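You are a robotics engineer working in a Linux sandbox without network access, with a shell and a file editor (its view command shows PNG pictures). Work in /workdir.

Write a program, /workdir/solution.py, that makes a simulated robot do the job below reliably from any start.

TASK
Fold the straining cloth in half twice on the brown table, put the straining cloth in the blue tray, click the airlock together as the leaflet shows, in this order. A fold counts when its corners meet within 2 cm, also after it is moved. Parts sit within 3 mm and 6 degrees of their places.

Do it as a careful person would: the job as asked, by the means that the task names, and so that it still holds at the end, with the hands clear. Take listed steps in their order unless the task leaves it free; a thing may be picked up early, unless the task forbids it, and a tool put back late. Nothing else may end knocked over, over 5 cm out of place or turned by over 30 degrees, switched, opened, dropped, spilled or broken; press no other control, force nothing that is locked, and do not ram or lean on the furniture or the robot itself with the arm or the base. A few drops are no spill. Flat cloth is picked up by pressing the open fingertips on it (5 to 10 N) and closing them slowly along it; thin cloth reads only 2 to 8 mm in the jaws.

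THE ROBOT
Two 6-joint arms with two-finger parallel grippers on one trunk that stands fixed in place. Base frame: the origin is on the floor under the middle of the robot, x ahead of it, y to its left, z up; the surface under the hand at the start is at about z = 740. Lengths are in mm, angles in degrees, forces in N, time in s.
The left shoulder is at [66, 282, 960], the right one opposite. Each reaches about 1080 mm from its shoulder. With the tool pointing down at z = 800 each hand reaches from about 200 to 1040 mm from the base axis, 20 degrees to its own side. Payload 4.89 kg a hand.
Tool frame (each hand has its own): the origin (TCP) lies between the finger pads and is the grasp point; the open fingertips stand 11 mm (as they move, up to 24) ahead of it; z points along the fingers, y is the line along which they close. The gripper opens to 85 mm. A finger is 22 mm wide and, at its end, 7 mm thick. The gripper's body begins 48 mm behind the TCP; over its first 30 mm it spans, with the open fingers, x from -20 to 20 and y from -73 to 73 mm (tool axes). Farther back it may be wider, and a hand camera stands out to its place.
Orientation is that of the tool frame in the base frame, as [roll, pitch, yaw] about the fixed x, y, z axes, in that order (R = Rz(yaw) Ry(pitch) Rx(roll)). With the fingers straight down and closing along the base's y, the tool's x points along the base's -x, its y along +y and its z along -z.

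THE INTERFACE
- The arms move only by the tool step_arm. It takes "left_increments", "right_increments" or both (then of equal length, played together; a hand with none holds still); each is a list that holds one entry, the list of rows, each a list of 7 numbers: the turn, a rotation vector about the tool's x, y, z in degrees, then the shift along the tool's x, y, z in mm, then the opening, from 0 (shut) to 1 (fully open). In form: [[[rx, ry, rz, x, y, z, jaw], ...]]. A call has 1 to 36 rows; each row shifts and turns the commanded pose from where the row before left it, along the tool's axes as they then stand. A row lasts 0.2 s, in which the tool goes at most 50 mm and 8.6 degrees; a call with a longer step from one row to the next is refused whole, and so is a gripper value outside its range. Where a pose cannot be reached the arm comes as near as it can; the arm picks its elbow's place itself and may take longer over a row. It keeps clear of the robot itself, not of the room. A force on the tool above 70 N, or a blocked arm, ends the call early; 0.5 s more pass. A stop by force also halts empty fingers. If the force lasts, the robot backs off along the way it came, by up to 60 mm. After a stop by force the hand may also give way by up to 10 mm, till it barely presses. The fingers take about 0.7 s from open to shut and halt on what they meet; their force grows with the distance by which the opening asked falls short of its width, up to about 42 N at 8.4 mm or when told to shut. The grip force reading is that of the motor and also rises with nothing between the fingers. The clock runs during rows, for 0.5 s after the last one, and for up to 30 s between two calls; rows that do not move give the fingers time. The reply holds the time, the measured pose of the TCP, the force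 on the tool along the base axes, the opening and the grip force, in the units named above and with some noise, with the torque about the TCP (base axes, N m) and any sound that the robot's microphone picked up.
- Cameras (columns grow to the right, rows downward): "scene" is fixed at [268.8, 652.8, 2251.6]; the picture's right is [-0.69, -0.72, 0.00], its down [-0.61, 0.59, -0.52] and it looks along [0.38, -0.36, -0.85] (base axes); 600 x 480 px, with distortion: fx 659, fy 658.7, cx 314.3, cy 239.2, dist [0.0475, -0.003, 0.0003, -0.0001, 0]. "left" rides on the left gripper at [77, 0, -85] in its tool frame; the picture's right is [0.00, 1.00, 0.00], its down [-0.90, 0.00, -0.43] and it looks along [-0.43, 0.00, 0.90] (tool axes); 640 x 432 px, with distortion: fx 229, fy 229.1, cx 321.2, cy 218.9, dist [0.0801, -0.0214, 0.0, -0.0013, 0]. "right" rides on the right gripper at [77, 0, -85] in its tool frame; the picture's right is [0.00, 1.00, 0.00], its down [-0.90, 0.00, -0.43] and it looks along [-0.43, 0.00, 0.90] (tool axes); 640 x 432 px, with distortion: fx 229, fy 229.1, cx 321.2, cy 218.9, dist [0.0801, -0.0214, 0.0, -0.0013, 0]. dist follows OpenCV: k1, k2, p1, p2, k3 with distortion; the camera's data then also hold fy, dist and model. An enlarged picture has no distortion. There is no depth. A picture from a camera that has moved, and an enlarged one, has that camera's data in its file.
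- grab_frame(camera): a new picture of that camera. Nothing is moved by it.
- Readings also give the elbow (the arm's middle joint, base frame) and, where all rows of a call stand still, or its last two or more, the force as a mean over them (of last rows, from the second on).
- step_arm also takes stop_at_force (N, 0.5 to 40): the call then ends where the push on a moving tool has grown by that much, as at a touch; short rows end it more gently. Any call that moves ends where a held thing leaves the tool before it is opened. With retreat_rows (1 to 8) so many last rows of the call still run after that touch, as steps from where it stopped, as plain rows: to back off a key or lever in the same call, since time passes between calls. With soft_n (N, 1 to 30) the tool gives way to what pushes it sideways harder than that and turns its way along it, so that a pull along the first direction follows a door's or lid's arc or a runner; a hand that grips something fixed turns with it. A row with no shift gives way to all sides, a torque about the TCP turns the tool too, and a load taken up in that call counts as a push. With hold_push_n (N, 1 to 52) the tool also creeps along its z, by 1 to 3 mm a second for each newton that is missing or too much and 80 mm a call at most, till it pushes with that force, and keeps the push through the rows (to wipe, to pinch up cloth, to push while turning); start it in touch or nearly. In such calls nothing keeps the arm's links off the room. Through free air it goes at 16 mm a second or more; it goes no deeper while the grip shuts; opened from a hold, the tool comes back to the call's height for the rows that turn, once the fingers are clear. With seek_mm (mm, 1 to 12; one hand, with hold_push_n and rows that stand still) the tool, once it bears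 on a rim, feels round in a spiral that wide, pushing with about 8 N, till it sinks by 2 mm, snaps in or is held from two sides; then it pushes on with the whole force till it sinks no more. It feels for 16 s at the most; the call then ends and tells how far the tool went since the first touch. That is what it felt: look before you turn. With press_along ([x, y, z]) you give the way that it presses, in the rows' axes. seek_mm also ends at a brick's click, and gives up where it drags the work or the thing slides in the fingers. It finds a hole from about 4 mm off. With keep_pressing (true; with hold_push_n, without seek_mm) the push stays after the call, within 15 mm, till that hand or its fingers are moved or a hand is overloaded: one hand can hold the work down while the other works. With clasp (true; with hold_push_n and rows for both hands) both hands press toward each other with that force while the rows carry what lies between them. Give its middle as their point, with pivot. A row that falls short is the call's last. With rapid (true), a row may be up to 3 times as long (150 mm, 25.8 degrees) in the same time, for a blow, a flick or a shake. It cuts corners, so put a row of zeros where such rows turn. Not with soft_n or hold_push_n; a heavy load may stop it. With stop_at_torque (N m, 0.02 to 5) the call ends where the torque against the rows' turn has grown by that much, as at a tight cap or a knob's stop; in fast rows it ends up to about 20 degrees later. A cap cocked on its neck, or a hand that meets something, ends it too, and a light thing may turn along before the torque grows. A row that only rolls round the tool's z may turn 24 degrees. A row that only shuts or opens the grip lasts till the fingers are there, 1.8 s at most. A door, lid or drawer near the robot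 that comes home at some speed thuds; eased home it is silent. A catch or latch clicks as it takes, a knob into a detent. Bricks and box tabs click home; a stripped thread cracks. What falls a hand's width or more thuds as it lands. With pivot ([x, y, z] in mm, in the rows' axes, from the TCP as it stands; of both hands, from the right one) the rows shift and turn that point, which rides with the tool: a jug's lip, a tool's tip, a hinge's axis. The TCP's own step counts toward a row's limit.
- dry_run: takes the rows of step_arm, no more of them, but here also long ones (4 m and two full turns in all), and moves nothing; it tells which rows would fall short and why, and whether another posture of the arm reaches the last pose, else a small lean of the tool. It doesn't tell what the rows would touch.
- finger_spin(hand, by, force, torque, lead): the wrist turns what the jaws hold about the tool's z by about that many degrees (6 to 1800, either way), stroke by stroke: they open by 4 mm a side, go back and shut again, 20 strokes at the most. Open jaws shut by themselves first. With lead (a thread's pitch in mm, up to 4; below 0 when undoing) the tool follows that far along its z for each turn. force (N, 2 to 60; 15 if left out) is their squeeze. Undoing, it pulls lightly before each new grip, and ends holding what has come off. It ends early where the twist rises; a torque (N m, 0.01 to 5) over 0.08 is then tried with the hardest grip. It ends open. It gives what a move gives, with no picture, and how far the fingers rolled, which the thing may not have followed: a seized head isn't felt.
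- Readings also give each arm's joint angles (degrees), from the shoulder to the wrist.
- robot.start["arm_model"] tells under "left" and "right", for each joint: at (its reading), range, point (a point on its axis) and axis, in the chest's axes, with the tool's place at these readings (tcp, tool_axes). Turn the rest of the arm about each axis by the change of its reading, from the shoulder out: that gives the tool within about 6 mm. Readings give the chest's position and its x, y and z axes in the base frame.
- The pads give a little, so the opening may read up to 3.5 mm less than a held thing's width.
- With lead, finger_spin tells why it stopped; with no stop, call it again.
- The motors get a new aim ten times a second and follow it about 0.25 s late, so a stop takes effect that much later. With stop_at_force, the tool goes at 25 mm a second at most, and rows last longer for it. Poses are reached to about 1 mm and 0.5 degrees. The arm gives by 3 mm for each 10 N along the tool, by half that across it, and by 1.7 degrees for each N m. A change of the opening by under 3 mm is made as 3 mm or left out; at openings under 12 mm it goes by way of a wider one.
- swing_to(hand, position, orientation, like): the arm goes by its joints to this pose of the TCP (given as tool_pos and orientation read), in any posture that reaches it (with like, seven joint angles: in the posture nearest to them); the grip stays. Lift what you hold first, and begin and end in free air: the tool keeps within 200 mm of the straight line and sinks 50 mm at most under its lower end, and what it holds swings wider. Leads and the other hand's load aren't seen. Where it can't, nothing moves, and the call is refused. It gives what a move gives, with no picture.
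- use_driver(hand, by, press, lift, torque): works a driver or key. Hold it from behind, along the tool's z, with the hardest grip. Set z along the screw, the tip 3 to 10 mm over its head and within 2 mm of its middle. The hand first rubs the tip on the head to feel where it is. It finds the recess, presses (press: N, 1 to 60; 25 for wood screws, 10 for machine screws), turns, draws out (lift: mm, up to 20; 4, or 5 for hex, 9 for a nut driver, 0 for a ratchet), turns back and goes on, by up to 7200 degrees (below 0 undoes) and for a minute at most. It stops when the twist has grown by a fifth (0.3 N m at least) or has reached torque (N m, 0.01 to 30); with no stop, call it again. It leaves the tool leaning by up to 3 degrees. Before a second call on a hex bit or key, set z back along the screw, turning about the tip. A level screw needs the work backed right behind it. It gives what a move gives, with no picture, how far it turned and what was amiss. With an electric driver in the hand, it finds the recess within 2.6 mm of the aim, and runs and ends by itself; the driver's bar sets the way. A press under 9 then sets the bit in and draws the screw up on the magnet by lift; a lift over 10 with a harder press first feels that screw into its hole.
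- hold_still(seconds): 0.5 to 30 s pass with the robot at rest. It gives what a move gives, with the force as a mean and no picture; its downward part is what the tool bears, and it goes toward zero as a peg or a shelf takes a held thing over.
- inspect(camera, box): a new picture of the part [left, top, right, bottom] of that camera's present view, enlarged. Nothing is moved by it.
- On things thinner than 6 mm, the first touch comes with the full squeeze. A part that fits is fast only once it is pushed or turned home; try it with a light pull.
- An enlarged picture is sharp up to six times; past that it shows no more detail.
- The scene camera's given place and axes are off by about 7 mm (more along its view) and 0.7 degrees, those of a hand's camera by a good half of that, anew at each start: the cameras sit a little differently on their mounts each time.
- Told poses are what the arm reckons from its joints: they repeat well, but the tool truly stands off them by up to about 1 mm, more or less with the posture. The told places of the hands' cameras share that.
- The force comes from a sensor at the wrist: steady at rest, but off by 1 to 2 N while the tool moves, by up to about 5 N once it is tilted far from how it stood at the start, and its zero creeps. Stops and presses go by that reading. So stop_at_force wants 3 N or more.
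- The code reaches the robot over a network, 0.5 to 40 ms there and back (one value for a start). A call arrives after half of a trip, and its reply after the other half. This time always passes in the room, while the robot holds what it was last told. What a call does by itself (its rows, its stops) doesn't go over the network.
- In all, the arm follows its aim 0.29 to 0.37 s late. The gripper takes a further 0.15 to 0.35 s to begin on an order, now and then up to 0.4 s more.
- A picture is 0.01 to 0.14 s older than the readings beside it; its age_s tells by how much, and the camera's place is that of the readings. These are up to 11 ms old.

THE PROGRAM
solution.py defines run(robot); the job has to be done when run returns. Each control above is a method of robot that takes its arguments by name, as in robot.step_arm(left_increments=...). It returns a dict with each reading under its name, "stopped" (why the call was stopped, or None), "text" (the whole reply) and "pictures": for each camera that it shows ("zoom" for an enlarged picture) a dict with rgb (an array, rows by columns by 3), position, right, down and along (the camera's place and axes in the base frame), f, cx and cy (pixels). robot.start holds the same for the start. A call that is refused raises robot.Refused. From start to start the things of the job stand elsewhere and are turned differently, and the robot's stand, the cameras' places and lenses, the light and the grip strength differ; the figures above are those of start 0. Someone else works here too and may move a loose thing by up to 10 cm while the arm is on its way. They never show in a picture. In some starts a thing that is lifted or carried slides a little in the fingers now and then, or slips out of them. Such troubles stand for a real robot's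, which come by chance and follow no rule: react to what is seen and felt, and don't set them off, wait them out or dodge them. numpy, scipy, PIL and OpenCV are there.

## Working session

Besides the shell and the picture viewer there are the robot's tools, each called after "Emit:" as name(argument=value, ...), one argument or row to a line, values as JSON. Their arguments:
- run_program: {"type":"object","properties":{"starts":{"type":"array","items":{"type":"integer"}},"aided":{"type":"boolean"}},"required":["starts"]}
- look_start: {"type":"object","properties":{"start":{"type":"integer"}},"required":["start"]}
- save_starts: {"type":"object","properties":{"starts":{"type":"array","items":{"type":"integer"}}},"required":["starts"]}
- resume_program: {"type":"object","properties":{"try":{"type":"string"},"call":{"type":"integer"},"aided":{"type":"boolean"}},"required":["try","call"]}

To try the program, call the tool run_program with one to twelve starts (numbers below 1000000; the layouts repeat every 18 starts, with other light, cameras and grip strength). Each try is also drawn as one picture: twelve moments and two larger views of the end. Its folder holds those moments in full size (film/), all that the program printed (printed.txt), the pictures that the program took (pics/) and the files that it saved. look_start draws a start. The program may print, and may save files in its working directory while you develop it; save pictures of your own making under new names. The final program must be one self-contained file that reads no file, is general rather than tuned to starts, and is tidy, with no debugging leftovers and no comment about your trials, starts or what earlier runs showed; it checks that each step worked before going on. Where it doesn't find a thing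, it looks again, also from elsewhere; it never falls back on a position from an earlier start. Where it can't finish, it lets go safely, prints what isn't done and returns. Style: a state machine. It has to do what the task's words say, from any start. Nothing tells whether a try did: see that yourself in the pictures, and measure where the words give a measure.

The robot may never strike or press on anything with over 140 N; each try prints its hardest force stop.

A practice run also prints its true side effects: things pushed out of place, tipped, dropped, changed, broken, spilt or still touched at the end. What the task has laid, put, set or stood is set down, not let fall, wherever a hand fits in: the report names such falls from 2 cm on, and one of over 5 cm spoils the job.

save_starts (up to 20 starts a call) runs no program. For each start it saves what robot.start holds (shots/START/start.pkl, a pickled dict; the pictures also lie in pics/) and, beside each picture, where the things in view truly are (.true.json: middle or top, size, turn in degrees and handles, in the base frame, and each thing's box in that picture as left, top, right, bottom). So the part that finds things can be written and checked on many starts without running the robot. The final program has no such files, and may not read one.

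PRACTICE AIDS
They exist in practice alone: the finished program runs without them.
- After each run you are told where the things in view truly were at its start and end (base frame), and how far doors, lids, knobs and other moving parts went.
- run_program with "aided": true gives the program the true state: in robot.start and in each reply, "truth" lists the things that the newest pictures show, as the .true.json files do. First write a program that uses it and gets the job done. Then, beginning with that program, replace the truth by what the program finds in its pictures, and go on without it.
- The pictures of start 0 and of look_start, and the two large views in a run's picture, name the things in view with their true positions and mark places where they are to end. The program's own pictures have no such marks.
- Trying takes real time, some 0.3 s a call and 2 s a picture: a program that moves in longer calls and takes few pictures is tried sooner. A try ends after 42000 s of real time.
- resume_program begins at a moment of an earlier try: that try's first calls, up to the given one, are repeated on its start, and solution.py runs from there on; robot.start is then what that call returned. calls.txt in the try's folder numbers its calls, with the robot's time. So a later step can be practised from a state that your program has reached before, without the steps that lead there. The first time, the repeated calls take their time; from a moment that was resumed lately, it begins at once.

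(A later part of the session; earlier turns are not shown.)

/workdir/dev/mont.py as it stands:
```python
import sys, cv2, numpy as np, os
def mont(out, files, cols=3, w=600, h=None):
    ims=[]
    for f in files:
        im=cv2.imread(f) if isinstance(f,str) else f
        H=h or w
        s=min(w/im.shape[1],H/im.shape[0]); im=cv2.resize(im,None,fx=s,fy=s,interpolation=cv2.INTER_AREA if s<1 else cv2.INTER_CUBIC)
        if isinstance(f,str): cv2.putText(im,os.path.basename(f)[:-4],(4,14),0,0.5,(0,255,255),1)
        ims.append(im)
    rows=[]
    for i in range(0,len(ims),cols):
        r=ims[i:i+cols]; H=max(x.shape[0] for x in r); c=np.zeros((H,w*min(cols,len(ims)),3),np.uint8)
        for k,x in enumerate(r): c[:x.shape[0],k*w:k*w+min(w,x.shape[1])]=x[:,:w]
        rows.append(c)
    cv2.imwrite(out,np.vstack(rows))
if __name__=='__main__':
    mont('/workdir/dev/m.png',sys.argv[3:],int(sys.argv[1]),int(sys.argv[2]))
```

Emit:
run_program(
  starts=[2,3,4,9],
  aided=true,
)

```text
start 2: the program ran to its end; ended at 139 s after 117 calls; force stops 0; side effects: al cap on the floor; picture: runs/008_start2/film.png
truly, at the start (base frame, mm): straining cloth middle [805.0, -14.0, 760.0], its own corners [[813.0, 72.0, 741.0], [895.0, 36.0, 754.0], [722.0, -89.0, 741.0], [772.0, 51.0, 749.0]], 26% lying open; brown table top [918.0, -25.0, 740.0], turned -90.0 degrees; tray top [769.0, -320.0, 744.0], turned -83.0 degrees; starter jar middle [935.0, 277.0, 804.0], turned -71.0 degrees; airlock bell middle [957.0, -250.0, 756.0], turned 38.0 degrees; airlock chamber middle [742.0, 295.0, 781.0], turned -11.0 degrees; airlock cap middle [984.0, -310.0, 748.0], turned -1.0 degrees; drying block middle [742.0, 295.0, 752.0], turned -101.0 degrees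; blue tray middle [769.0, -320.0, 751.0], turned -83.0 degrees
truly, at the end (base frame, mm): straining cloth middle [805.0, -14.0, 760.0], its own corners [[813.0, 72.0, 741.0], [895.0, 36.0, 754.0], [722.0, -89.0, 741.0], [772.0, 51.0, 749.0]], 26% lying open; brown table top [918.0, -25.0, 740.0], turned -90.0 degrees; tray top [769.0, -320.0, 744.0], turned -83.0 degrees; starter jar middle [931.0, 277.0, 804.0], turned -71.0 degrees; airlock bell middle [675.0, -47.0, 756.0], turned 109.0 degrees; airlock chamber middle [931.0, 277.0, 886.0], turned 0.0 degrees; airlock cap middle [858.0, 509.0, -15.0], turned 120.0 degrees; drying block middle [742.0, 295.0, 752.0], turned -101.0 degrees; blue tray middle [769.0, -320.0, 751.0], turned -83.0 degrees

start 3: the program ran to its end; ended at 158 s after 80 calls; force stops 0; side effects: none; picture: runs/008_start3/film.png
truly, at the start (base frame, mm): straining cloth middle [805.0, -14.0, 760.0], its own corners [[813.0, 72.0, 741.0], [895.0, 36.0, 754.0], [722.0, -89.0, 741.0], [772.0, 51.0, 749.0]], 26% lying open; tray top [736.0, -326.0, 744.0], turned -95.0 degrees; starter jar middle [934.0, 195.0, 804.0], turned -89.0 degrees; airlock bell middle [1020.0, -190.0, 756.0], turned -14.0 degrees; airlock chamber middle [663.0, 226.0, 781.0], turned 34.0 degrees; airlock cap middle [933.0, -301.0, 748.0], turned 9.0 degrees; drying block middle [663.0, 226.0, 752.0], turned -56.0 degrees; blue tray middle [736.0, -326.0, 751.0], turned -95.0 degrees
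truly, at the end (base frame, mm): straining cloth middle [805.0, -14.0, 759.0], its own corners [[813.0, 72.0, 741.0], [895.0, 36.0, 754.0], [722.0, -89.0, 741.0], [775.0, 50.0, 744.0]], 25% lying open; brown table top [918.0, -25.0, 740.0], turned -90.0 degrees; tray top [736.0, -326.0, 744.0], turned -95.0 degrees; starter jar middle [934.0, 195.0, 804.0], turned -89.0 degrees; airlock bell middle [754.0, 20.0, 751.0], turned 179.0 degrees; airlock chamber middle [733.0, 273.0, 757.0], turned 30.0 degrees; airlock cap middle [787.0, 78.0, 748.0], turned 96.0 degrees; blue tray middle [736.0, -326.0, 751.0], turned -95.0 degrees; drying block middle [663.0, 226.0, 752.0], turned -56.0 degrees

start 4: the program ran to its end; ended at 158 s after 80 calls; force stops 0; side effects: none; picture: runs/008_start4/film.png
truly, at the start (base frame, mm): straining cloth middle [805.0, -14.0, 760.0], its own corners [[813.0, 72.0, 741.0], [895.0, 36.0, 754.0], [722.0, -89.0, 741.0], [772.0, 51.0, 749.0]], 26% lying open; brown table top [918.0, -25.0, 740.0], turned -90.0 degrees; tray top [791.0, -305.0, 744.0], turned -90.0 degrees; starter jar middle [933.0, 280.0, 804.0], turned -114.0 degrees; airlock bell middle [1075.0, -145.0, 756.0], turned -6.0 degrees; airlock chamber middle [729.0, 138.0, 781.0], turned 11.0 degrees; airlock cap middle [975.0, -296.0, 748.0], turned 13.0 degrees; drying block middle [729.0, 138.0, 752.0], turned -79.0 degrees; blue tray middle [791.0, -305.0, 751.0], turned -90.0 degrees
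truly, at the end (base frame, mm): straining cloth middle [805.0, -14.0, 760.0], its own corners [[813.0, 72.0, 741.0], [895.0, 36.0, 754.0], [722.0, -89.0, 741.0], [772.0, 51.0, 749.0]], 26% lying open; brown table top [918.0, -25.0, 740.0], turned -90.0 degrees; tray top [791.0, -305.0, 744.0], turned -90.0 degrees; starter jar middle [933.0, 278.0, 804.0], turned -110.0 degrees; airlock bell middle [936.0, 281.0, 925.0], turned 78.0 degrees; airlock chamber middle [933.0, 278.0, 886.0], turned -29.0 degrees; airlock cap middle [972.0, 437.0, 748.0], turned -4.0 degrees; blue tray middle [791.0, -305.0, 751.0], turned -90.0 degrees; drying block middle [729.0, 138.0, 752.0], turned -79.0 degrees

start 9: the program ran to its end; ended at 141 s after 80 calls; force stops 0; side effects: none; picture: runs/008_start9/film.png
truly, at the start (base frame, mm): straining cloth middle [805.0, -14.0, 760.0], its own corners [[813.0, 72.0, 741.0], [895.0, 36.0, 754.0], [722.0, -89.0, 741.0], [772.0, 51.0, 749.0]], 26% lying open; brown table top [918.0, -25.0, 740.0], turned -90.0 degrees; tray top [773.0, -298.0, 744.0], turned -88.0 degrees; starter jar middle [731.0, 147.0, 804.0], turned -88.0 degrees; airlock bell middle [1077.0, -153.0, 756.0], turned -16.0 degrees; airlock chamber middle [759.0, 258.0, 781.0], turned -32.0 degrees; airlock cap middle [954.0, -271.0, 748.0], turned 17.0 degrees; blue tray middle [773.0, -298.0, 751.0], turned -88.0 degrees; drying block middle [759.0, 258.0, 752.0], turned -122.0 degrees
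truly, at the end (base frame, mm): straining cloth middle [805.0, -14.0, 760.0], its own corners [[813.0, 72.0, 741.0], [895.0, 36.0, 754.0], [722.0, -89.0, 741.0], [772.0, 51.0, 749.0]], 26% lying open; brown table top [918.0, -25.0, 740.0], turned -90.0 degrees; tray top [773.0, -298.0, 744.0], turned -88.0 degrees; starter jar middle [731.0, 147.0, 804.0], turned -88.0 degrees; airlock bell middle [732.0, 148.0, 907.0], turned 92.0 degrees; airlock chamber middle [731.0, 147.0, 887.0], turned -89.0 degrees; airlock cap middle [731.0, 147.0, 922.0], turned 79.0 degrees; blue tray middle [773.0, -298.0, 751.0], turned -88.0 degrees; drying block middle [759.0, 258.0, 752.0], turned -122.0 degrees; airlock leaflet middle [1013.0, 278.0, 873.0], turned -89.0 degrees
```

```bash
cd /workdir; grep '|' runs/008_start2/log.txt | cut -c1-200 | sed 's/Nothing was moved.//' | head -50; echo; grep -v '|' runs/008_start9/log.txt | cut -c1-330 | sed 's/jar=.*tilt=0; bell/bell/' | head -70
```

```text
side by side x=545 lean 0 | every row is in reach
side by side x=545 lean 5 | every row is in reach
side by side x=545 lean 10 | every row is in reach
side by side x=545 lean 15 | every row is in reach
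side by side x=790 lean 0 | every row is in reach
side by side x=790 lean 5 | every row is in reach
side by side x=790 lean 10 | every row is in reach
side by side x=790 lean 15 | every row is in reach
right end y=-130 far(right) lean 0 near(left) lean 10 | right hand would fall short: row 2, 3 (row 2: joint 6 at its end (1 is at the shoulder); short by 17.0 mm and 7.0 degrees; another posture of th
right end y=-130 far(right) lean 0 near(left) lean 20 | right hand would fall short: row 2, 3 (row 2: joint 6 at its end (1 is at the shoulder); short by 17.0 mm and 7.0 degrees; another posture of th
right end y=-130 far(right) lean 0 near(left) lean 30 | right hand would fall short: row 2, 3 (row 2: joint 6 at its end (1 is at the shoulder); short by 17.0 mm and 7.0 degrees; another posture of th
right end y=-130 far(right) lean 0 near(left) lean 40 | right hand would fall short: row 2, 3 (row 2: joint 6 at its end (1 is at the shoulder); short by 17.0 mm and 7.0 degrees; another posture of th
right end y=-130 far(right) lean 10 near(left) lean 10 | right hand would fall short: row 2, 3 (row 2: joint 6 at its end (1 is at the shoulder); short by 17.0 mm and 7.0 degrees; another posture of t
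right end y=-130 far(right) lean 10 near(left) lean 20 | right hand would fall short: row 2, 3 (row 2: joint 6 at its end (1 is at the shoulder); short by 17.0 mm and 7.0 degrees; another posture of t
right end y=-130 far(right) lean 10 near(left) lean 30 | right hand would fall short: row 2, 3 (row 2: joint 6 at its end (1 is at the shoulder); short by 17.0 mm and 7.0 degrees; another posture of t
right end y=-130 far(right) lean 10 near(left) lean 40 | right hand would fall short: row 2, 3 (row 2: joint 6 at its end (1 is at the shoulder); short by 17.0 mm and 7.0 degrees; another posture of t
right end y=-60 far(right) lean 0 near(left) lean 10 | right hand would fall short: row 2, 3 (row 2: joint 6 at its end (1 is at the shoulder); short by 32.0 mm and 12.0 degrees; another posture of th
right end y=-60 far(right) lean 0 near(left) lean 20 | right hand would fall short: row 2, 3 (row 2: joint 6 at its end (1 is at the shoulder); short by 32.0 mm and 12.0 degrees; another posture of th
right end y=-60 far(right) lean 0 near(left) lean 30 | right hand would fall short: row 2, 3 (row 2: joint 6 at its end (1 is at the shoulder); short by 32.0 mm and 12.0 degrees; another posture of th
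right end y=-60 far(right) lean 0 near(left) lean 40 | right hand would fall short: row 2, 3 (row 2: joint 6 at its end (1 is at the shoulder); short by 32.0 mm and 12.0 degrees; another posture of th
right end y=-60 far(right) lean 10 near(left) lean 10 | right hand would fall short: row 2, 3 (row 2: joint 6 at its end (1 is at the shoulder); short by 31.0 mm and 12.0 degrees; another posture of t
right end y=-60 far(right) lean 10 near(left) lean 20 | right hand would fall short: row 2, 3 (row 2: joint 6 at its end (1 is at the shoulder); short by 31.0 mm and 12.0 degrees; another posture of t
right end y=-60 far(right) lean 10 near(left) lean 30 | right hand would fall short: row 2, 3 (row 2: joint 6 at its end (1 is at the shoulder); short by 31.0 mm and 12.0 degrees; another posture of t
right end y=-60 far(right) lean 10 near(left) lean 40 | right hand would fall short: row 2, 3 (row 2: joint 6 at its end (1 is at the shoulder); short by 31.0 mm and 12.0 degrees; another posture of t
right end, left far; near(right) lean 0 | left hand would fall short: row 2, 3 (row 2: joint 6 at its end (1 is at the shoulder); short by 87.0 mm and 23.0 degrees; another posture of the arm reaches 
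right end, left far; near(right) lean 10 | left hand would fall short: row 2, 3 (row 2: joint 6 at its end (1 is at the shoulder); short by 87.0 mm and 23.0 degrees; another posture of the arm reaches
right end, left far; near(right) lean 20 | left hand would fall short: row 2, 3 (row 2: joint 6 at its end (1 is at the shoulder); short by 87.0 mm and 23.0 degrees; another posture of the arm reaches
right end, left far; near(right) lean 30 | left hand would fall short: row 2, 3 (row 2: joint 6 at its end (1 is at the shoulder); short by 87.0 mm and 23.0 degrees; another posture of the arm reaches
diagonal 30 near(left) lean 0 | every row is in reach
diagonal 30 near(left) lean 10 | every row is in reach
diagonal 30 near(left) lean 20 | every row is in reach
diagonal 45 near(left) lean 0 | every row is in reach
diagonal 45 near(left) lean 10 | every row is in reach
diagonal 45 near(left) lean 20 | every row is in reach
diagonal 60 near(left) lean 0 | every row is in reach
diagonal 60 near(left) lean 10 | every row is in reach
diagonal 60 near(left) lean 20 | every row is in reach

start bell=[1077.0, -153.0, 756.0] z=[740.0, 772.0] tilt=0; chamber=[759.0, 258.0, 781.0] z=[747.0, 816.0] tilt=0; cap=[954.0, -271.0, 748.0] z=[740.0, 756.0] tilt=0; block=[759.0, 258.0, 752.0] z=[740.0, 764.0] tilt=0;
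     t=2.0 rt=7 l: [700, 200, 1026] F=[0.5, 0.4, -0.7] w=85.2 g=0.0 r: [800, -229, 1024] F=[-0.7, 0.0, 0.0] w=85.2 g=0.1
gripped bell=[1077.0, -153.0, 756.0] z=[740.0, 772.0] tilt=0; chamber=[759.0, 258.0, 781.0] z=[747.0, 816.0] tilt=0; cap=[954.0, -271.0, 748.0] z=[740.0, 756.0] tilt=0; block=[759.0, 258.0, 752.0] z=[740.0, 764.0] tilt=0;
     t=15.8 rt=46 l: [759, 258, 781] F=[0.1, 1.2, 1.2] w=34.0 g=34.7 r: [799, -230, 1025] F=[-0.2, -0.1, -0.3] w=85.2 g=0.0
lifted bell=[1077.0, -153.0, 756.0] z=[740.0, 772.0] tilt=0; chamber=[760.0, 258.0, 817.0] z=[782.0, 851.0] tilt=0; cap=[954.0, -271.0, 748.0] z=[740.0, 756.0] tilt=0; block=[759.0, 258.0, 752.0] z=[740.0, 764.0] tilt=0;
     t=17.5 rt=54 l: [760, 258, 817] F=[0.6, 0.6, -0.3] w=34.0 g=34.4 r: [799, -230, 1025] F=[-0.2, 0.0, 0.2] w=85.2 g=0.1
over bell=[1077.0, -153.0, 756.0] z=[740.0, 772.0] tilt=0; chamber=[732.0, 147.0, 918.0] z=[884.0, 953.0] tilt=0; cap=[954.0, -271.0, 748.0] z=[740.0, 756.0] tilt=0; block=[759.0, 258.0, 752.0] z=[740.0, 764.0] tilt=0;
     t=21.3 rt=69 l: [732, 147, 918] F=[0.2, 0.0, 0.7] w=33.7 g=28.1 r: [799, -230, 1026] F=[0.0, 0.4, 0.6] w=85.2 g=0.0
   stopped: stopped in row 8 (left hand): the force on the tool changed by as much as was asked; the commanded p
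touch bell=[1077.0, -153.0, 756.0] z=[740.0, 772.0] tilt=0; chamber=[732.0, 147.0, 918.0] z=[884.0, 953.0] tilt=0; cap=[954.0, -271.0, 748.0] z=[740.0, 756.0] tilt=0; block=[759.0, 258.0, 752.0] z=[740.0, 764.0] tilt=0;
     t=23.5 rt=77 l: [732, 147, 901] F=[0.9, 0.3, 0.5] w=33.7 g=27.8 r: [799, -230, 1025] F=[0.2, -0.1, 1.1] w=85.2 g=0.0
    TEXT ["left joints allow a turn about the tool's z of: [180.0, -160.0]", "stopped in row 8 (left hand): the force on the tool changed by as much as was asked; the commanded pose now lies on the row's line, as far along as the tool got"]
   stopped: stopped in row 5 (left hand): it sank and bears again, or is held from two sides; the commanded pose
seek bell=[1077.0, -153.0, 756.0] z=[740.0, 772.0] tilt=0; chamber=[731.0, 147.0, 887.0] z=[852.0, 921.0] tilt=0; cap=[954.0, -271.0, 748.0] z=[740.0, 756.0] tilt=0; block=[759.0, 258.0, 752.0] z=[740.0, 764.0] tilt=0;
     t=28.2 rt=98 l: [732, 147, 866] F=[0.6, 0.7, 3.4] w=32.8 g=26.8 r: [799, -230, 1026] F=[-0.7, -0.3, 0.2] w=85.2 g=0.1
    TEXT ["left joints allow a turn about the tool's z of: [180.0, -160.0]", 'the left tool went since the first touch: [-0.3, 0.3, -35.1]', 'stopped in row 5 (left hand): it sank and bears again, or is held from two sides; the commanded pose is now the measured one']
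chamber done bell=[1077.0, -153.0, 756.0] z=[740.0, 772.0] tilt=0; chamber=[731.0, 147.0, 887.0] z=[852.0, 921.0] tilt=0; cap=[954.0, -271.0, 748.0] z=[740.0, 756.0] tilt=0; block=[759.0, 258.0, 752.0] z=[740.0, 764.0] tilt=0;
     t=32.4 rt=112 l: [776, 146, 985] F=[0.8, 0.3, 0.9] w=85.2 g=0.1 r: [799, -230, 1026] F=[-0.4, -0.1, 0.2] w=85.2 g=0.2
lean 36.00000000000004
bell gripped bell=[1077.0, -153.0, 756.0] z=[740.0, 772.0] tilt=0; chamber=[731.0, 147.0, 887.0] z=[852.0, 921.0] tilt=0; cap=[954.0, -271.0, 748.0] z=[740.0, 756.0] tilt=0; block=[759.0, 258.0, 752.0] z=[740.0, 764.0] tilt=0;
     t=41.8 rt=141 l: [621, 331, 986] F=[0.6, 0.1, 0.4] w=60.4 g=0.1 r: [1084, -151, 749] F=[-2.9, 0.1, 2.7] w=20.4 g=26.3
   stopped: stopped in row 5 (right hand): the force on the tool changed by as much as was asked; the commanded 
bell on spot bell=[656.0, 40.0, 756.0] z=[740.0, 772.0] tilt=0; chamber=[731.0, 147.0, 887.0] z=[852.0, 921.0] tilt=0; cap=[954.0, -271.0, 748.0] z=[740.0, 756.0] tilt=0; block=[759.0, 258.0, 752.0] z=[740.0, 764.0] tilt=0;
     t=55.2 rt=192 l: [694, 18, 862] F=[0.2, 0.5, 0.7] w=85.2 g=0.2 r: [620, -300, 977] F=[-0.3, -0.1, 0.1] w=40.8 g=0.0
bell over bell=[732.0, 148.0, 946.0] z=[930.0, 962.0] tilt=0; chamber=[731.0, 147.0, 887.0] z=[852.0, 921.0] tilt=0; cap=[954.0, -271.0, 748.0] z=[740.0, 756.0] tilt=0; block=[759.0, 258.0, 752.0] z=[740.0, 764.0] tilt=0;
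     t=62.7 rt=224 l: [732, 147, 952] F=[0.8, 0.0, 1.4] w=20.1 g=21.7 r: [620, -300, 977] F=[-0.1, 0.0, 0.0] w=40.8 g=0.2
   stopped: stopped in row 12 (left hand): the force on the tool changed by as much as was asked; the commanded 
bell touch bell=[732.0, 147.0, 915.0] z=[899.0, 931.0] tilt=0; chamber=[731.0, 147.0, 887.0] z=[852.0, 921.0] tilt=0; cap=[954.0, -271.0, 748.0] z=[740.0, 756.0] tilt=0; block=[759.0, 258.0, 752.0] z=[740.0, 764.0] tilt=0;
     t=65.8 rt=239 l: [732, 147, 921] F=[0.4, 1.0, 2.0] w=20.1 g=21.8 r: [620, -300, 977] F=[0.3, 0.0, 0.2] w=40.8 g=0.1
    TEXT ["left joints allow a turn about the tool's z of: [180.0, -160.0]", "stopped in row 12 (left hand): the force on the tool changed by as much as was asked; the commanded pose now lies on the row's line, as far along as the tool got"]
bell open bell=[732.0, 147.0, 915.0] z=[899.0, 931.0] tilt=0; chamber=[731.0, 147.0, 887.0] z=[852.0, 921.0] tilt=0; cap=[954.0, -271.0, 748.0] z=[740.0, 756.0] tilt=0; block=[759.0, 258.0, 752.0] z=[740.0, 764.0] tilt=0;
     t=67.6 rt=246 l: [732, 147, 921] F=[0.3, 0.6, 1.7] w=36.0 g=0.0 r: [620, -300, 977] F=[-0.2, -0.1, 0.2] w=40.8 g=0.2
    TEXT ["left joints allow a turn about the tool's z of: [180.0, -160.0]"]
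bell free bell=[732.0, 147.0, 907.0] z=[891.0, 923.0] tilt=0; chamber=[731.0, 147.0, 887.0] z=[852.0, 921.0] tilt=0; cap=[954.0, -271.0, 748.0] z=[740.0, 756.0] tilt=0; block=[759.0, 258.0, 752.0] z=[740.0, 764.0] tilt=0;
     t=68.6 rt=250 l: [732, 147, 951] F=[0.9, 0.1, 1.0] w=36.0 g=0.1 r: [620, -300, 977] F=[0.2, 0.2, 0.2] w=40.8 g=0.1
   stopped: stopped in row 12 (left hand): the force on the tool changed by as much as was asked; the commanded 
bell poke bell=[732.0, 147.0, 907.0] z=[891.0, 923.0] tilt=0; chamber=[731.0, 147.0, 887.0] z=[852.0, 921.0] tilt=0; cap=[954.0, -271.0, 748.0] z=[740.0, 756.0] tilt=0; block=[759.0, 258.0, 752.0] z=[740.0, 764.0] tilt=0;
     t=73.8 rt=267 l: [731, 147, 923] F=[0.3, -0.4, 2.3] w=0.0 g=36.8 r: [620, -300, 977] F=[-0.1, 0.3, 0.4] w=40.8 g=0.1
    TEXT ["left joints allow a turn about the tool's z of: [180.0, -160.0]", "stopped in row 12 (left hand): the force on the tool changed by as much as was asked; the commanded pose now lies on the row's line, as far along as the tool got"]
bell pushed bell=[732.0, 147.0, 907.0] z=[891.0, 923.0] tilt=0; chamber=[731.0, 147.0, 887.0] z=[852.0, 921.0] tilt=0; cap=[954.0, -271.0, 748.0] z=[740.0, 756.0] tilt=0; block=[759.0, 258.0, 752.0] z=[740.0, 764.0] tilt=0;
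     t=76.0 rt=279 l: [732, 147, 922] F=[-3.2, 0.4, 30.0] w=0.0 g=37.2 r: [619, -300, 977] F=[0.1, 0.5, 0.6] w=40.8 g=0.0
    TEXT ["left joints allow a turn about the tool's z of: [180.0, -160.0]"]
bell done bell=[732.0, 147.0, 907.0] z=[891.0, 923.0] tilt=0; chamber=[731.0, 147.0, 887.0] z=[852.0, 921.0] tilt=0; cap=[954.0, -271.0, 748.0] z=[740.0, 756.0] tilt=0; block=[759.0, 258.0, 752.0] z=[740.0, 764.0] tilt=0;
     t=78.6 rt=290 l: [776, 147, 984] F=[0.7, 0.3, 0.5] w=85.2 g=0.1 r: [620, -300, 977] F=[-0.5, -0.1, -0.1] w=40.8 g=0.0
lean 0.0
cap gripped bell=[732.0, 147.0, 907.0] z=[891.0, 923.0] tilt=0; chamber=[731.0, 147.0, 887.0] z=[852.0, 921.0] tilt=0; cap=[954.0, -271.0, 748.0] z=[740.0, 756.0] tilt=0; block=[759.0, 258.0, 752.0] z=[740.0, 764.0] tilt=0;
     t=86.7 rt=314 l: [620, 329, 986] F=[0.1, 0.9, 0.6] w=60.4 g=0.1 r: [955, -271, 743] F=[-0.3, 0.3, 0.5] w=39.6 g=26.8
   stopped: stopped in row 4 (right hand): the force on the tool changed by as much as was asked; the commanded 
cap on spot bell=[732.0, 147.0, 907.0] z=[891.0, 923.0] tilt=0; chamber=[731.0, 147.0, 887.0] z=[852.0, 921.0] tilt=0; cap=[655.0, 39.0, 748.0] z=[740.0, 756.0] tilt=0; block=[759.0, 258.0, 752.0] z=[740.0, 764.0] tilt=0;
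     t=99.5 rt=351 l: [695, 19, 847] F=[0.0, 0.2, 0.7] w=85.2 g=0.1 r: [620, -299, 977] F=[-0.3, 0.1, 0.9] w=59.7 g=0.1
cap over bell=[732.0, 147.0, 907.0] z=[891.0, 923.0] tilt=0; chamber=[731.0, 147.0, 887.0] z=[852.0, 921.0] tilt=0; cap=[730.0, 148.0, 938.0] z=[930.0, 947.0] tilt=1; block=[759.0, 258.0, 752.0] z=[740.0, 764.0] tilt=0;
     t=106.8 rt=375 l: [731, 148, 933] F=[-0.1, -0.5, 1.3] w=38.8 g=24.0 r: [620, -299, 977] F=[-0.3, 0.0, 0.1] w=59.7 g=0.0
   stopped: stopped in row 7 (left hand): the force on the tool changed by as much as was asked; the commanded p
cap touch bell=[732.0, 148.0, 907.0] z=[891.0, 923.0] tilt=0; chamber=[731.0, 147.0, 887.0] z=[852.0, 922.0] tilt=0; cap=[731.0, 147.0, 924.0] z=[915.0, 932.0] tilt=1; block=[759.0, 258.0, 752.0] z=[740.0, 764.0] tilt=0;
     t=108.9 rt=384 l: [731, 147, 919] F=[0.4, 0.0, 2.1] w=38.8 g=24.1 r: [620, -299, 977] F=[-0.4, 0.3, 0.3] w=59.7 g=0.0
    TEXT ["left joints allow a turn about the tool's z of: [180.0, -160.0]", "stopped in row 7 (left hand): the force on the tool changed by as much as was asked; the commanded pose now lies on the row's line, as far along as the tool got"]
cap seek bell=[729.0, 151.0, 908.0] z=[891.0, 925.0] tilt=3; chamber=[729.0, 149.0, 888.0] z=[852.0, 923.0] tilt=3; cap=[727.0, 151.0, 924.0] z=[916.0, 933.0] tilt=0; block=[759.0, 258.0, 752.0] z=[740.0, 764.0] tilt=0;
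     t=126.1 rt=470 l: [728, 150, 919] F=[4.2, -4.3, 10.1] w=38.8 g=24.6 r: [620, -299, 977] F=[-0.4, 0.4, 0.2] w=59.7 g=0.1
    TEXT ["left joints allow a turn about the tool's z of: [180.0, -160.0]", 'the left tool went since the first touch: [-3.5, 3.6, 0.8]']
cap open bell=[729.0, 151.0, 908.0] z=[891.0, 925.0] tilt=3; chamber=[729.0, 149.0, 888.0] z=[852.0, 923.0] tilt=3; cap=[727.0, 151.0, 924.0] z=[916.0, 933.0] tilt=0; block=[759.0, 258.0, 752.0] z=[740.0, 764.0] tilt=0;
     t=128.6 rt=476 l: [728, 150, 920] F=[0.0, 0.0, 0.9] w=55.3 g=0.0 r: [620, -299, 977] F=[-0.6, 0.3, 0.2] w=59.7 g=0.0
    TEXT ["left joints allow a turn about the tool's z of: [180.0, -160.0]"]
cap free bell=[732.0, 148.0, 907.0] z=[891.0, 923.0] tilt=0; chamber=[731.0, 147.0, 887.0] z=[852.0, 921.0] tilt=0; cap=[731.0, 147.0, 924.0] z=[916.0, 932.0] tilt=0; block=[759.0, 258.0, 752.0] z=[740.0, 764.0] tilt=0;
     t=129.6 rt=479 l: [727, 152, 944] F=[0.9, 0.1, 0.5] w=55.3 g=0.0 r: [620, -299, 977] F=[-0.1, 0.2, 0.1] w=59.7 g=0.0
   stopped: stopped in row 7 (left hand): the force on the tool changed by as much as was asked; the commanded p
cap poke bell=[732.0, 148.0, 907.0] z=[891.0, 923.0] tilt=0; chamber=[731.0, 147.0, 887.0] z=[852.0, 921.0] tilt=0; cap=[731.0, 147.0, 924.0] z=[916.0, 932.0] tilt=0; block=[759.0, 258.0, 752.0] z=[740.0, 764.0] tilt=0;
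     t=133.7 rt=490 l: [731, 147, 931] F=[0.2, 0.3, 1.7] w=0.0 g=36.7 r: [620, -299, 977] F=[-0.2, 0.3, -0.1] w=59.7 g=0.0
    TEXT ["left joints allow a turn about the tool's z of: [180.0, -160.0]", "stopped in row 7 (left hand): the force on the tool changed by as much as was asked; the commanded pose now lies on the row's line, as far along as the tool got"]
cap pushed bell=[732.0, 148.0, 907.0] z=[891.0, 923.0] tilt=0; chamber=[731.0, 147.0, 887.0] z=[852.0, 921.0] tilt=0; cap=[731.0, 147.0, 924.0] z=[916.0, 932.0] tilt=0; block=[759.0, 258.0, 752.0] z=[740.0, 764.0] tilt=0;
     t=135.9 rt=498 l: [732, 147, 929] F=[-3.2, 0.9, 29.0] w=0.0 g=37.1 r: [620, -299, 978] F=[-0.4, 0.1, 0.2] w=59.7 g=0.0
```

```bash
cd /workdir; cat > dev/al.py <<'E'
import sys,re
for l in open(sys.argv[1]):
    if '|' in l or 'stopped:' in l: continue
    l=l.rstrip()
    if 'bell=' in l:
        tag=l.split(' bell=')[0].split(' jar=')[0]
        d={m[0]:(m[1],m[2],m[3]) for m in re.findall(r'(\w+)=(\[[^\]]*\]) z=(\[[^\]]*\]) tilt=(\w+)',l)}
        n='bell' if tag.startswith('bell') else 'cap' if tag.startswith('cap') else 'chamber'
        print('\n'+tag,' '.join(d[n]).replace('.0',''),end=' ')
    elif l.startswith('     t='):
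        m=re.search(r'l: (.*?) r: (.*)',l); print('L',m[1].replace(', ',','),end=' ')
        if 'gripped' in tag and n!='chamber': print('R',m[2].replace(', ',','),end='')
    elif 'TEXT' in l:
        print([t[:70] for t in eval(l.split('TEXT')[1]) if 'joints allow' not in t and 'changed by as' not in t] or '',end='')
    else: print('\n'+l[:150],end='')
E
for s in 2 3 4; do echo; echo == $s; python3 dev/al.py runs/008_start$s/log.txt | grep -v -E '^(start|lifted|bell open|cap open)'| cut -c1-230; done; python3 dev/al.py runs/008_start9/log.txt | tail -1; grep -il "sound\|click" runs/008_start*/*.txt
```

```text
== 2

gripped [742, 295, 781] [747, 816] 0 L [742,296,782] F=[-0.4,-0.3,0.9] w=33.5 g=30.2 
over [935, 280, 917] [883, 952] 0 L [935,280,918] F=[-0.3,0.1,0.4] w=33.5 g=30.0 
touch [935, 280, 917] [883, 952] 0 L [934,279,903] F=[0.0,-0.3,1.5] w=33.5 g=29.6 
seek [935, 277, 886] [851, 920] 0 L [936,277,870] F=[-3.6,-0.4,4.1] w=32.8 g=24.5 ['the left tool went since the first touch: [1.3, -2.6, -32.8]', 'heard: snap', 'stopped in row 5 (left hand): it sank and bears again, or is held f
    left hand out of reach, approached as far as the arm can: row 1 (row 1: joint 3 at its end (1 is at the shoulder); short by 11.0 mm and 0.0 degree
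chamber done [935, 277, 886] [851, 920] 0 L [935,277,952] F=[-0.1,0.1,0.4] w=60.1 g=0.1 
lean 1.9999999999999472
bell gripped [957, -250, 756] [740, 772] 0 L [620,330,986] F=[0.1,0.3,0.6] w=60.1 g=0.0 R [959,-251,743] F=[-1.2,0.1,-0.4] w=20.7 g=26.2
bell on spot [655, 39, 756] [740, 772] 0 L [694,17,862] F=[0.0,0.0,0.4] w=85.0 g=0.0 
bell over [675, -47, 756] [740, 772] 0 L [928,277,971] F=[-0.1,-0.1,0.8] w=16.4 g=0.1 
bell touch [675, -47, 756] [740, 772] 0 L [928,277,927] F=[-0.1,-0.2,0.8] w=16.0 g=0.0 
bell free [675, -47, 756] [740, 772] 0 L [929,277,956] F=[-0.2,0.0,0.3] w=36.3 g=0.0 
bell poke [675, -47, 756] [740, 772] 0 L [935,277,908] F=[-0.2,-0.3,1.0] w=0.0 g=31.1 
bell pushed [675, -47, 756] [740, 772] 0 L [935,277,907] F=[-2.0,0.1,29.6] w=0.0 g=31.0 
    left hand out of reach, approached as far as the arm can: row 1 (row 1: joint 3 at its end (1 is at the shoulder); short by 22.0 mm and 0.0 degree
bell done [675, -47, 756] [740, 772] 0 L [934,277,941] F=[0.0,-0.1,0.3] w=0.0 g=30.9 
lean 3.99999999999995
cap gripped [984, -310, 748] [740, 756] 0 L [620,329,986] F=[0.4,0.1,0.3] w=60.5 g=0.1 R [984,-310,745] F=[-0.6,-0.4,-0.3] w=39.8 g=26.9
cap on spot [655, 40, 748] [740, 756] 0 L [694,19,846] F=[-0.2,0.2,0.8] w=85.0 g=0.0 
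cap over [936, 279, 937] [929, 945] 0 L [937,279,932] F=[0.0,-0.3,0.5] w=39.8 g=26.3 
cap touch [935, 279, 928] [920, 936] 0 L [936,279,923] F=[0.0,0.3,1.8] w=39.8 g=26.9 
cap seek [936, 277, 921] [913, 929] 0 L [936,277,874] F=[-3.7,-0.6,5.2] w=38.6 g=24.1 ['the left tool went since the first touch: [0.0, -1.8, -48.9]', 'heard: snap', 'stopped in row 5 (left hand): it sank and bears again, or is he
cap free [935, 277, 921] [913, 929] 0 L [937,277,903] F=[-0.2,0.2,0.4] w=55.8 g=0.1 
cap poke [935, 277, 921] [913, 929] 0 L [936,277,903] F=[2.3,-0.8,1.2] w=38.2 g=41.2 
cap pushed [935, 277, 921] [913, 929] 0 L [937,277,903] F=[5.3,-1.1,30.4] w=38.2 g=40.5 
    left hand out of reach, approached as far as the arm can: row 1 (row 1: joint 3 at its end (1 is at the shoulder); short by 13.0 mm and 0.0 degree
cap done [932, 278, 966] [958, 974] 1 L [934,278,947] F=[-0.3,0.2,0.4] w=38.2 g=40.8 

== 3

gripped [663, 226, 781] [747, 816] 0 L [663,226,783] F=[0.1,0.2,-0.4] w=33.8 g=25.7 
over [921, 196, 941] [906, 975] 0 L [921,196,942] F=[-0.4,-0.1,-0.1] w=33.8 g=25.5 
touch [921, 196, 941] [906, 975] 0 L [921,196,907] F=[0.1,0.1,0.3] w=33.8 g=26.1 
seek [920, 195, 899] [864, 933] 0 L [918,196,881] F=[0.0,0.2,0.2] w=32.7 g=22.0 ['the left tool went since the first touch: [-3.4, -0.3, -23.1]', 'stopped in row 5 (left hand): it sank and bears again, or is held from']
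    left hand out of reach, approached as far as the arm can: row 1 (row 1: joint 3 at its end (1 is at the shoulder); short by 31.0 mm and 0.0 degree
chamber done [920, 195, 899] [864, 933] 0 L [917,196,954] F=[0.0,0.3,-0.1] w=60.0 g=0.0 
lean 17.999999999999986
bell gripped [1020, -190, 756] [740, 772] 0 L [621,331,986] F=[-0.2,-0.2,0.5] w=60.0 g=0.1 R [1025,-188,746] F=[-0.2,1.1,-0.5] w=20.9 g=21.1
bell on spot [655, 39, 756] [740, 772] 0 L [694,17,861] F=[-0.9,0.2,0.0] w=85.1 g=0.1 
bell over [903, 186, 975] [959, 991] 0 L [903,186,984] F=[0.0,0.2,0.4] w=20.1 g=21.6 
bell touch [904, 185, 949] [933, 965] 0 L [903,185,958] F=[-0.7,0.2,0.7] w=20.1 g=21.1 
bell free [754, 20, 751] [737, 765] 90 L [902,186,988] F=[-0.1,-0.1,-0.2] w=36.1 g=0.0 
bell poke [754, 20, 751] [737, 765] 90 L [901,186,933] F=[-0.3,-0.3,0.9] w=0.0 g=34.2 
bell pushed [754, 20, 751] [737, 765] 90 L [901,184,932] F=[-4.9,-3.1,29.8] w=0.0 g=34.2 
    left hand out of reach, approached as far as the arm can: row 1 (row 1: joint 3 at its end (1 is at the shoulder); short by 7.0 mm and 0.0 degrees
bell done [754, 20, 751] [737, 765] 90 L [901,186,978] F=[0.2,0.4,-0.2] w=0.0 g=33.1 
lean 0.0
cap gripped [933, -301, 748] [740, 756] 0 L [620,330,986] F=[-0.5,0.1,-0.1] w=60.0 g=0.0 R [934,-301,742] F=[0.1,-0.5,0.4] w=38.8 g=17.0
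cap on spot [655, 39, 748] [740, 756] 0 L [693,18,845] F=[-0.3,0.4,0.3] w=85.1 g=0.0 
cap over [911, 192, 973] [964, 981] 1 L [912,192,966] F=[-0.5,0.6,-0.5] w=38.4 g=17.2 
cap touch [910, 191, 941] [933, 949] 1 L [911,192,934] F=[-0.3,0.2,1.3] w=38.4 g=17.4 
cap seek [907, 191, 940] [930, 950] 6 L [907,192,933] F=[-0.8,0.4,7.1] w=38.4 g=16.8 ['the left tool went since the first touch: [-4.2, -0.2, -1.2]']
cap free [787, 78, 748] [740, 756] 180 L [907,192,958] F=[-0.3,0.2,-0.4] w=55.1 g=0.1 
cap poke [787, 78, 748] [740, 756] 180 L [914,194,898] F=[-0.5,0.1,-0.2] w=0.0 g=33.6 
cap pushed [787, 78, 748] [740, 756] 180 L [914,194,867] F=[-7.0,1.7,26.3] w=0.0 g=33.8 
    left hand out of reach, approached as far as the arm can: row 2 (row 2: joint 3 at its end (1 is at the shoulder); short by 32.0 mm and 0.0 degree
cap done [787, 78, 748] [740, 756] 180 L [913,194,954] F=[-0.2,0.2,-0.3] w=0.0 g=33.5 

== 4

gripped [729, 138, 781] [747, 816] 0 L [729,137,782] F=[-0.3,0.2,0.1] w=33.7 g=20.9 
over [933, 281, 918] [883, 952] 0 L [932,281,918] F=[-0.3,-0.3,0.3] w=33.7 g=21.9 
touch [933, 281, 918] [883, 952] 0 L [932,280,894] F=[-0.3,-0.4,-0.1] w=33.2 g=21.3 
seek [932, 278, 887] [852, 922] 1 L [932,278,886] F=[1.9,2.7,7.6] w=32.8 g=20.2 ['the left tool went since the first touch: [-0.6, -2.3, -1.0]']
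    left hand out of reach, approached as far as the arm can: row 1 (row 1: joint 3 at its end (1 is at the shoulder); short by 23.0 mm and 0.0 degree
chamber done [932, 278, 887] [852, 921] 0 L [930,276,962] F=[0.0,0.0,0.2] w=60.0 g=0.1 
lean 36.00000000000001
bell gripped [1075, -145, 756] [740, 772] 0 L [620,331,986] F=[-0.5,0.2,-0.1] w=60.4 g=0.1 R [1083,-144,750] F=[1.8,-1.3,-1.2] w=20.7 g=21.4
bell on spot [656, 40, 756] [740, 772] 0 L [694,17,862] F=[-0.2,0.8,-0.4] w=85.2 g=0.2 
bell over [925, 274, 965] [949, 981] 0 L [926,274,972] F=[-0.2,-0.1,-0.3] w=20.4 g=17.6 
bell touch [925, 274, 937] [921, 954] 1 L [927,274,944] F=[-0.1,-0.4,0.7] w=20.4 g=16.9 
bell free [936, 280, 927] [906, 947] 57 L [927,274,973] F=[-0.3,-0.3,-0.9] w=36.4 g=0.1 
bell poke [936, 280, 927] [906, 947] 57 L [926,274,937] F=[-0.7,0.2,1.3] w=0.0 g=35.5 
bell pushed [936, 280, 927] [906, 947] 57 L [925,272,934] F=[-9.6,-3.1,29.3] w=0.0 g=35.6 ['heard: snap']
    left hand out of reach, approached as far as the arm can: row 1 (row 1: joint 3 at its end (1 is at the shoulder); short by 20.0 mm and 0.0 degree
bell done [936, 280, 925] [905, 946] 58 L [924,275,965] F=[-0.1,0.0,0.0] w=0.0 g=35.2 
lean 3.99999999999995
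cap gripped [975, -296, 748] [740, 756] 0 L [621,328,986] F=[-0.3,-0.1,-0.2] w=60.0 g=0.1 R [976,-296,743] F=[0.3,-0.2,0.3] w=39.3 g=17.7
cap on spot [655, 39, 748] [740, 756] 0 L [693,19,847] F=[-0.4,-0.1,-0.3] w=85.2 g=0.0 
cap over [933, 280, 939] [927, 951] 11 L [933,280,934] F=[0.1,3.3,2.5] w=39.3 g=16.3 
cap touch [933, 280, 938] [924, 951] 16 L [933,280,932] F=[0.3,2.5,2.3] w=38.8 g=20.7 
cap seek [931, 275, 938] [926, 950] 13 L [930,275,932] F=[3.3,3.6,8.7] w=38.8 g=20.0 ['the left tool went since the first touch: [-1.9, -5.3, 0.0]']
cap free [972, 437, 748] [740, 756] 0 L [929,273,958] F=[-0.1,-0.2,-0.3] w=55.3 g=0.1 
cap poke [972, 437, 748] [740, 756] 0 L [933,278,942] F=[-0.2,-0.3,0.6] w=0.0 g=35.2 
cap pushed [972, 437, 748] [740, 756] 0 L [933,278,940] F=[-4.3,0.3,30.7] w=0.0 g=35.3 
    left hand out of reach, approached as far as the arm can: row 1 (row 1: joint 3 at its end (1 is at the shoulder); short by 25.0 mm and 0.0 degree
cap done [972, 437, 748] [740, 756] 0 L [930,279,959] F=[-0.1,-0.2,0.0] w=0.0 g=35.4 
cap done [731, 147, 922] [914, 930] 0 L [776,147,986] F=[-0.2,0.0,0.2] w=85.2 g=0.0 
```

```bash
cd /workdir; R=runs/008_start9; python3 dev/mont.py 5 300 $R/jar0.png $R/chamber.png $R/ch_held.png $R/ch_over.png $R/ch_done.png $R/bell.png $R/bell_spot.png $R/bell_over.png $R/bell_done.png $R/cap.png $R/cap_over.png $R/cap_in.png $R/cap_free.png $R/cap_done.png runs/008_start4/bell_done.png
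```

```text
(no output)
```

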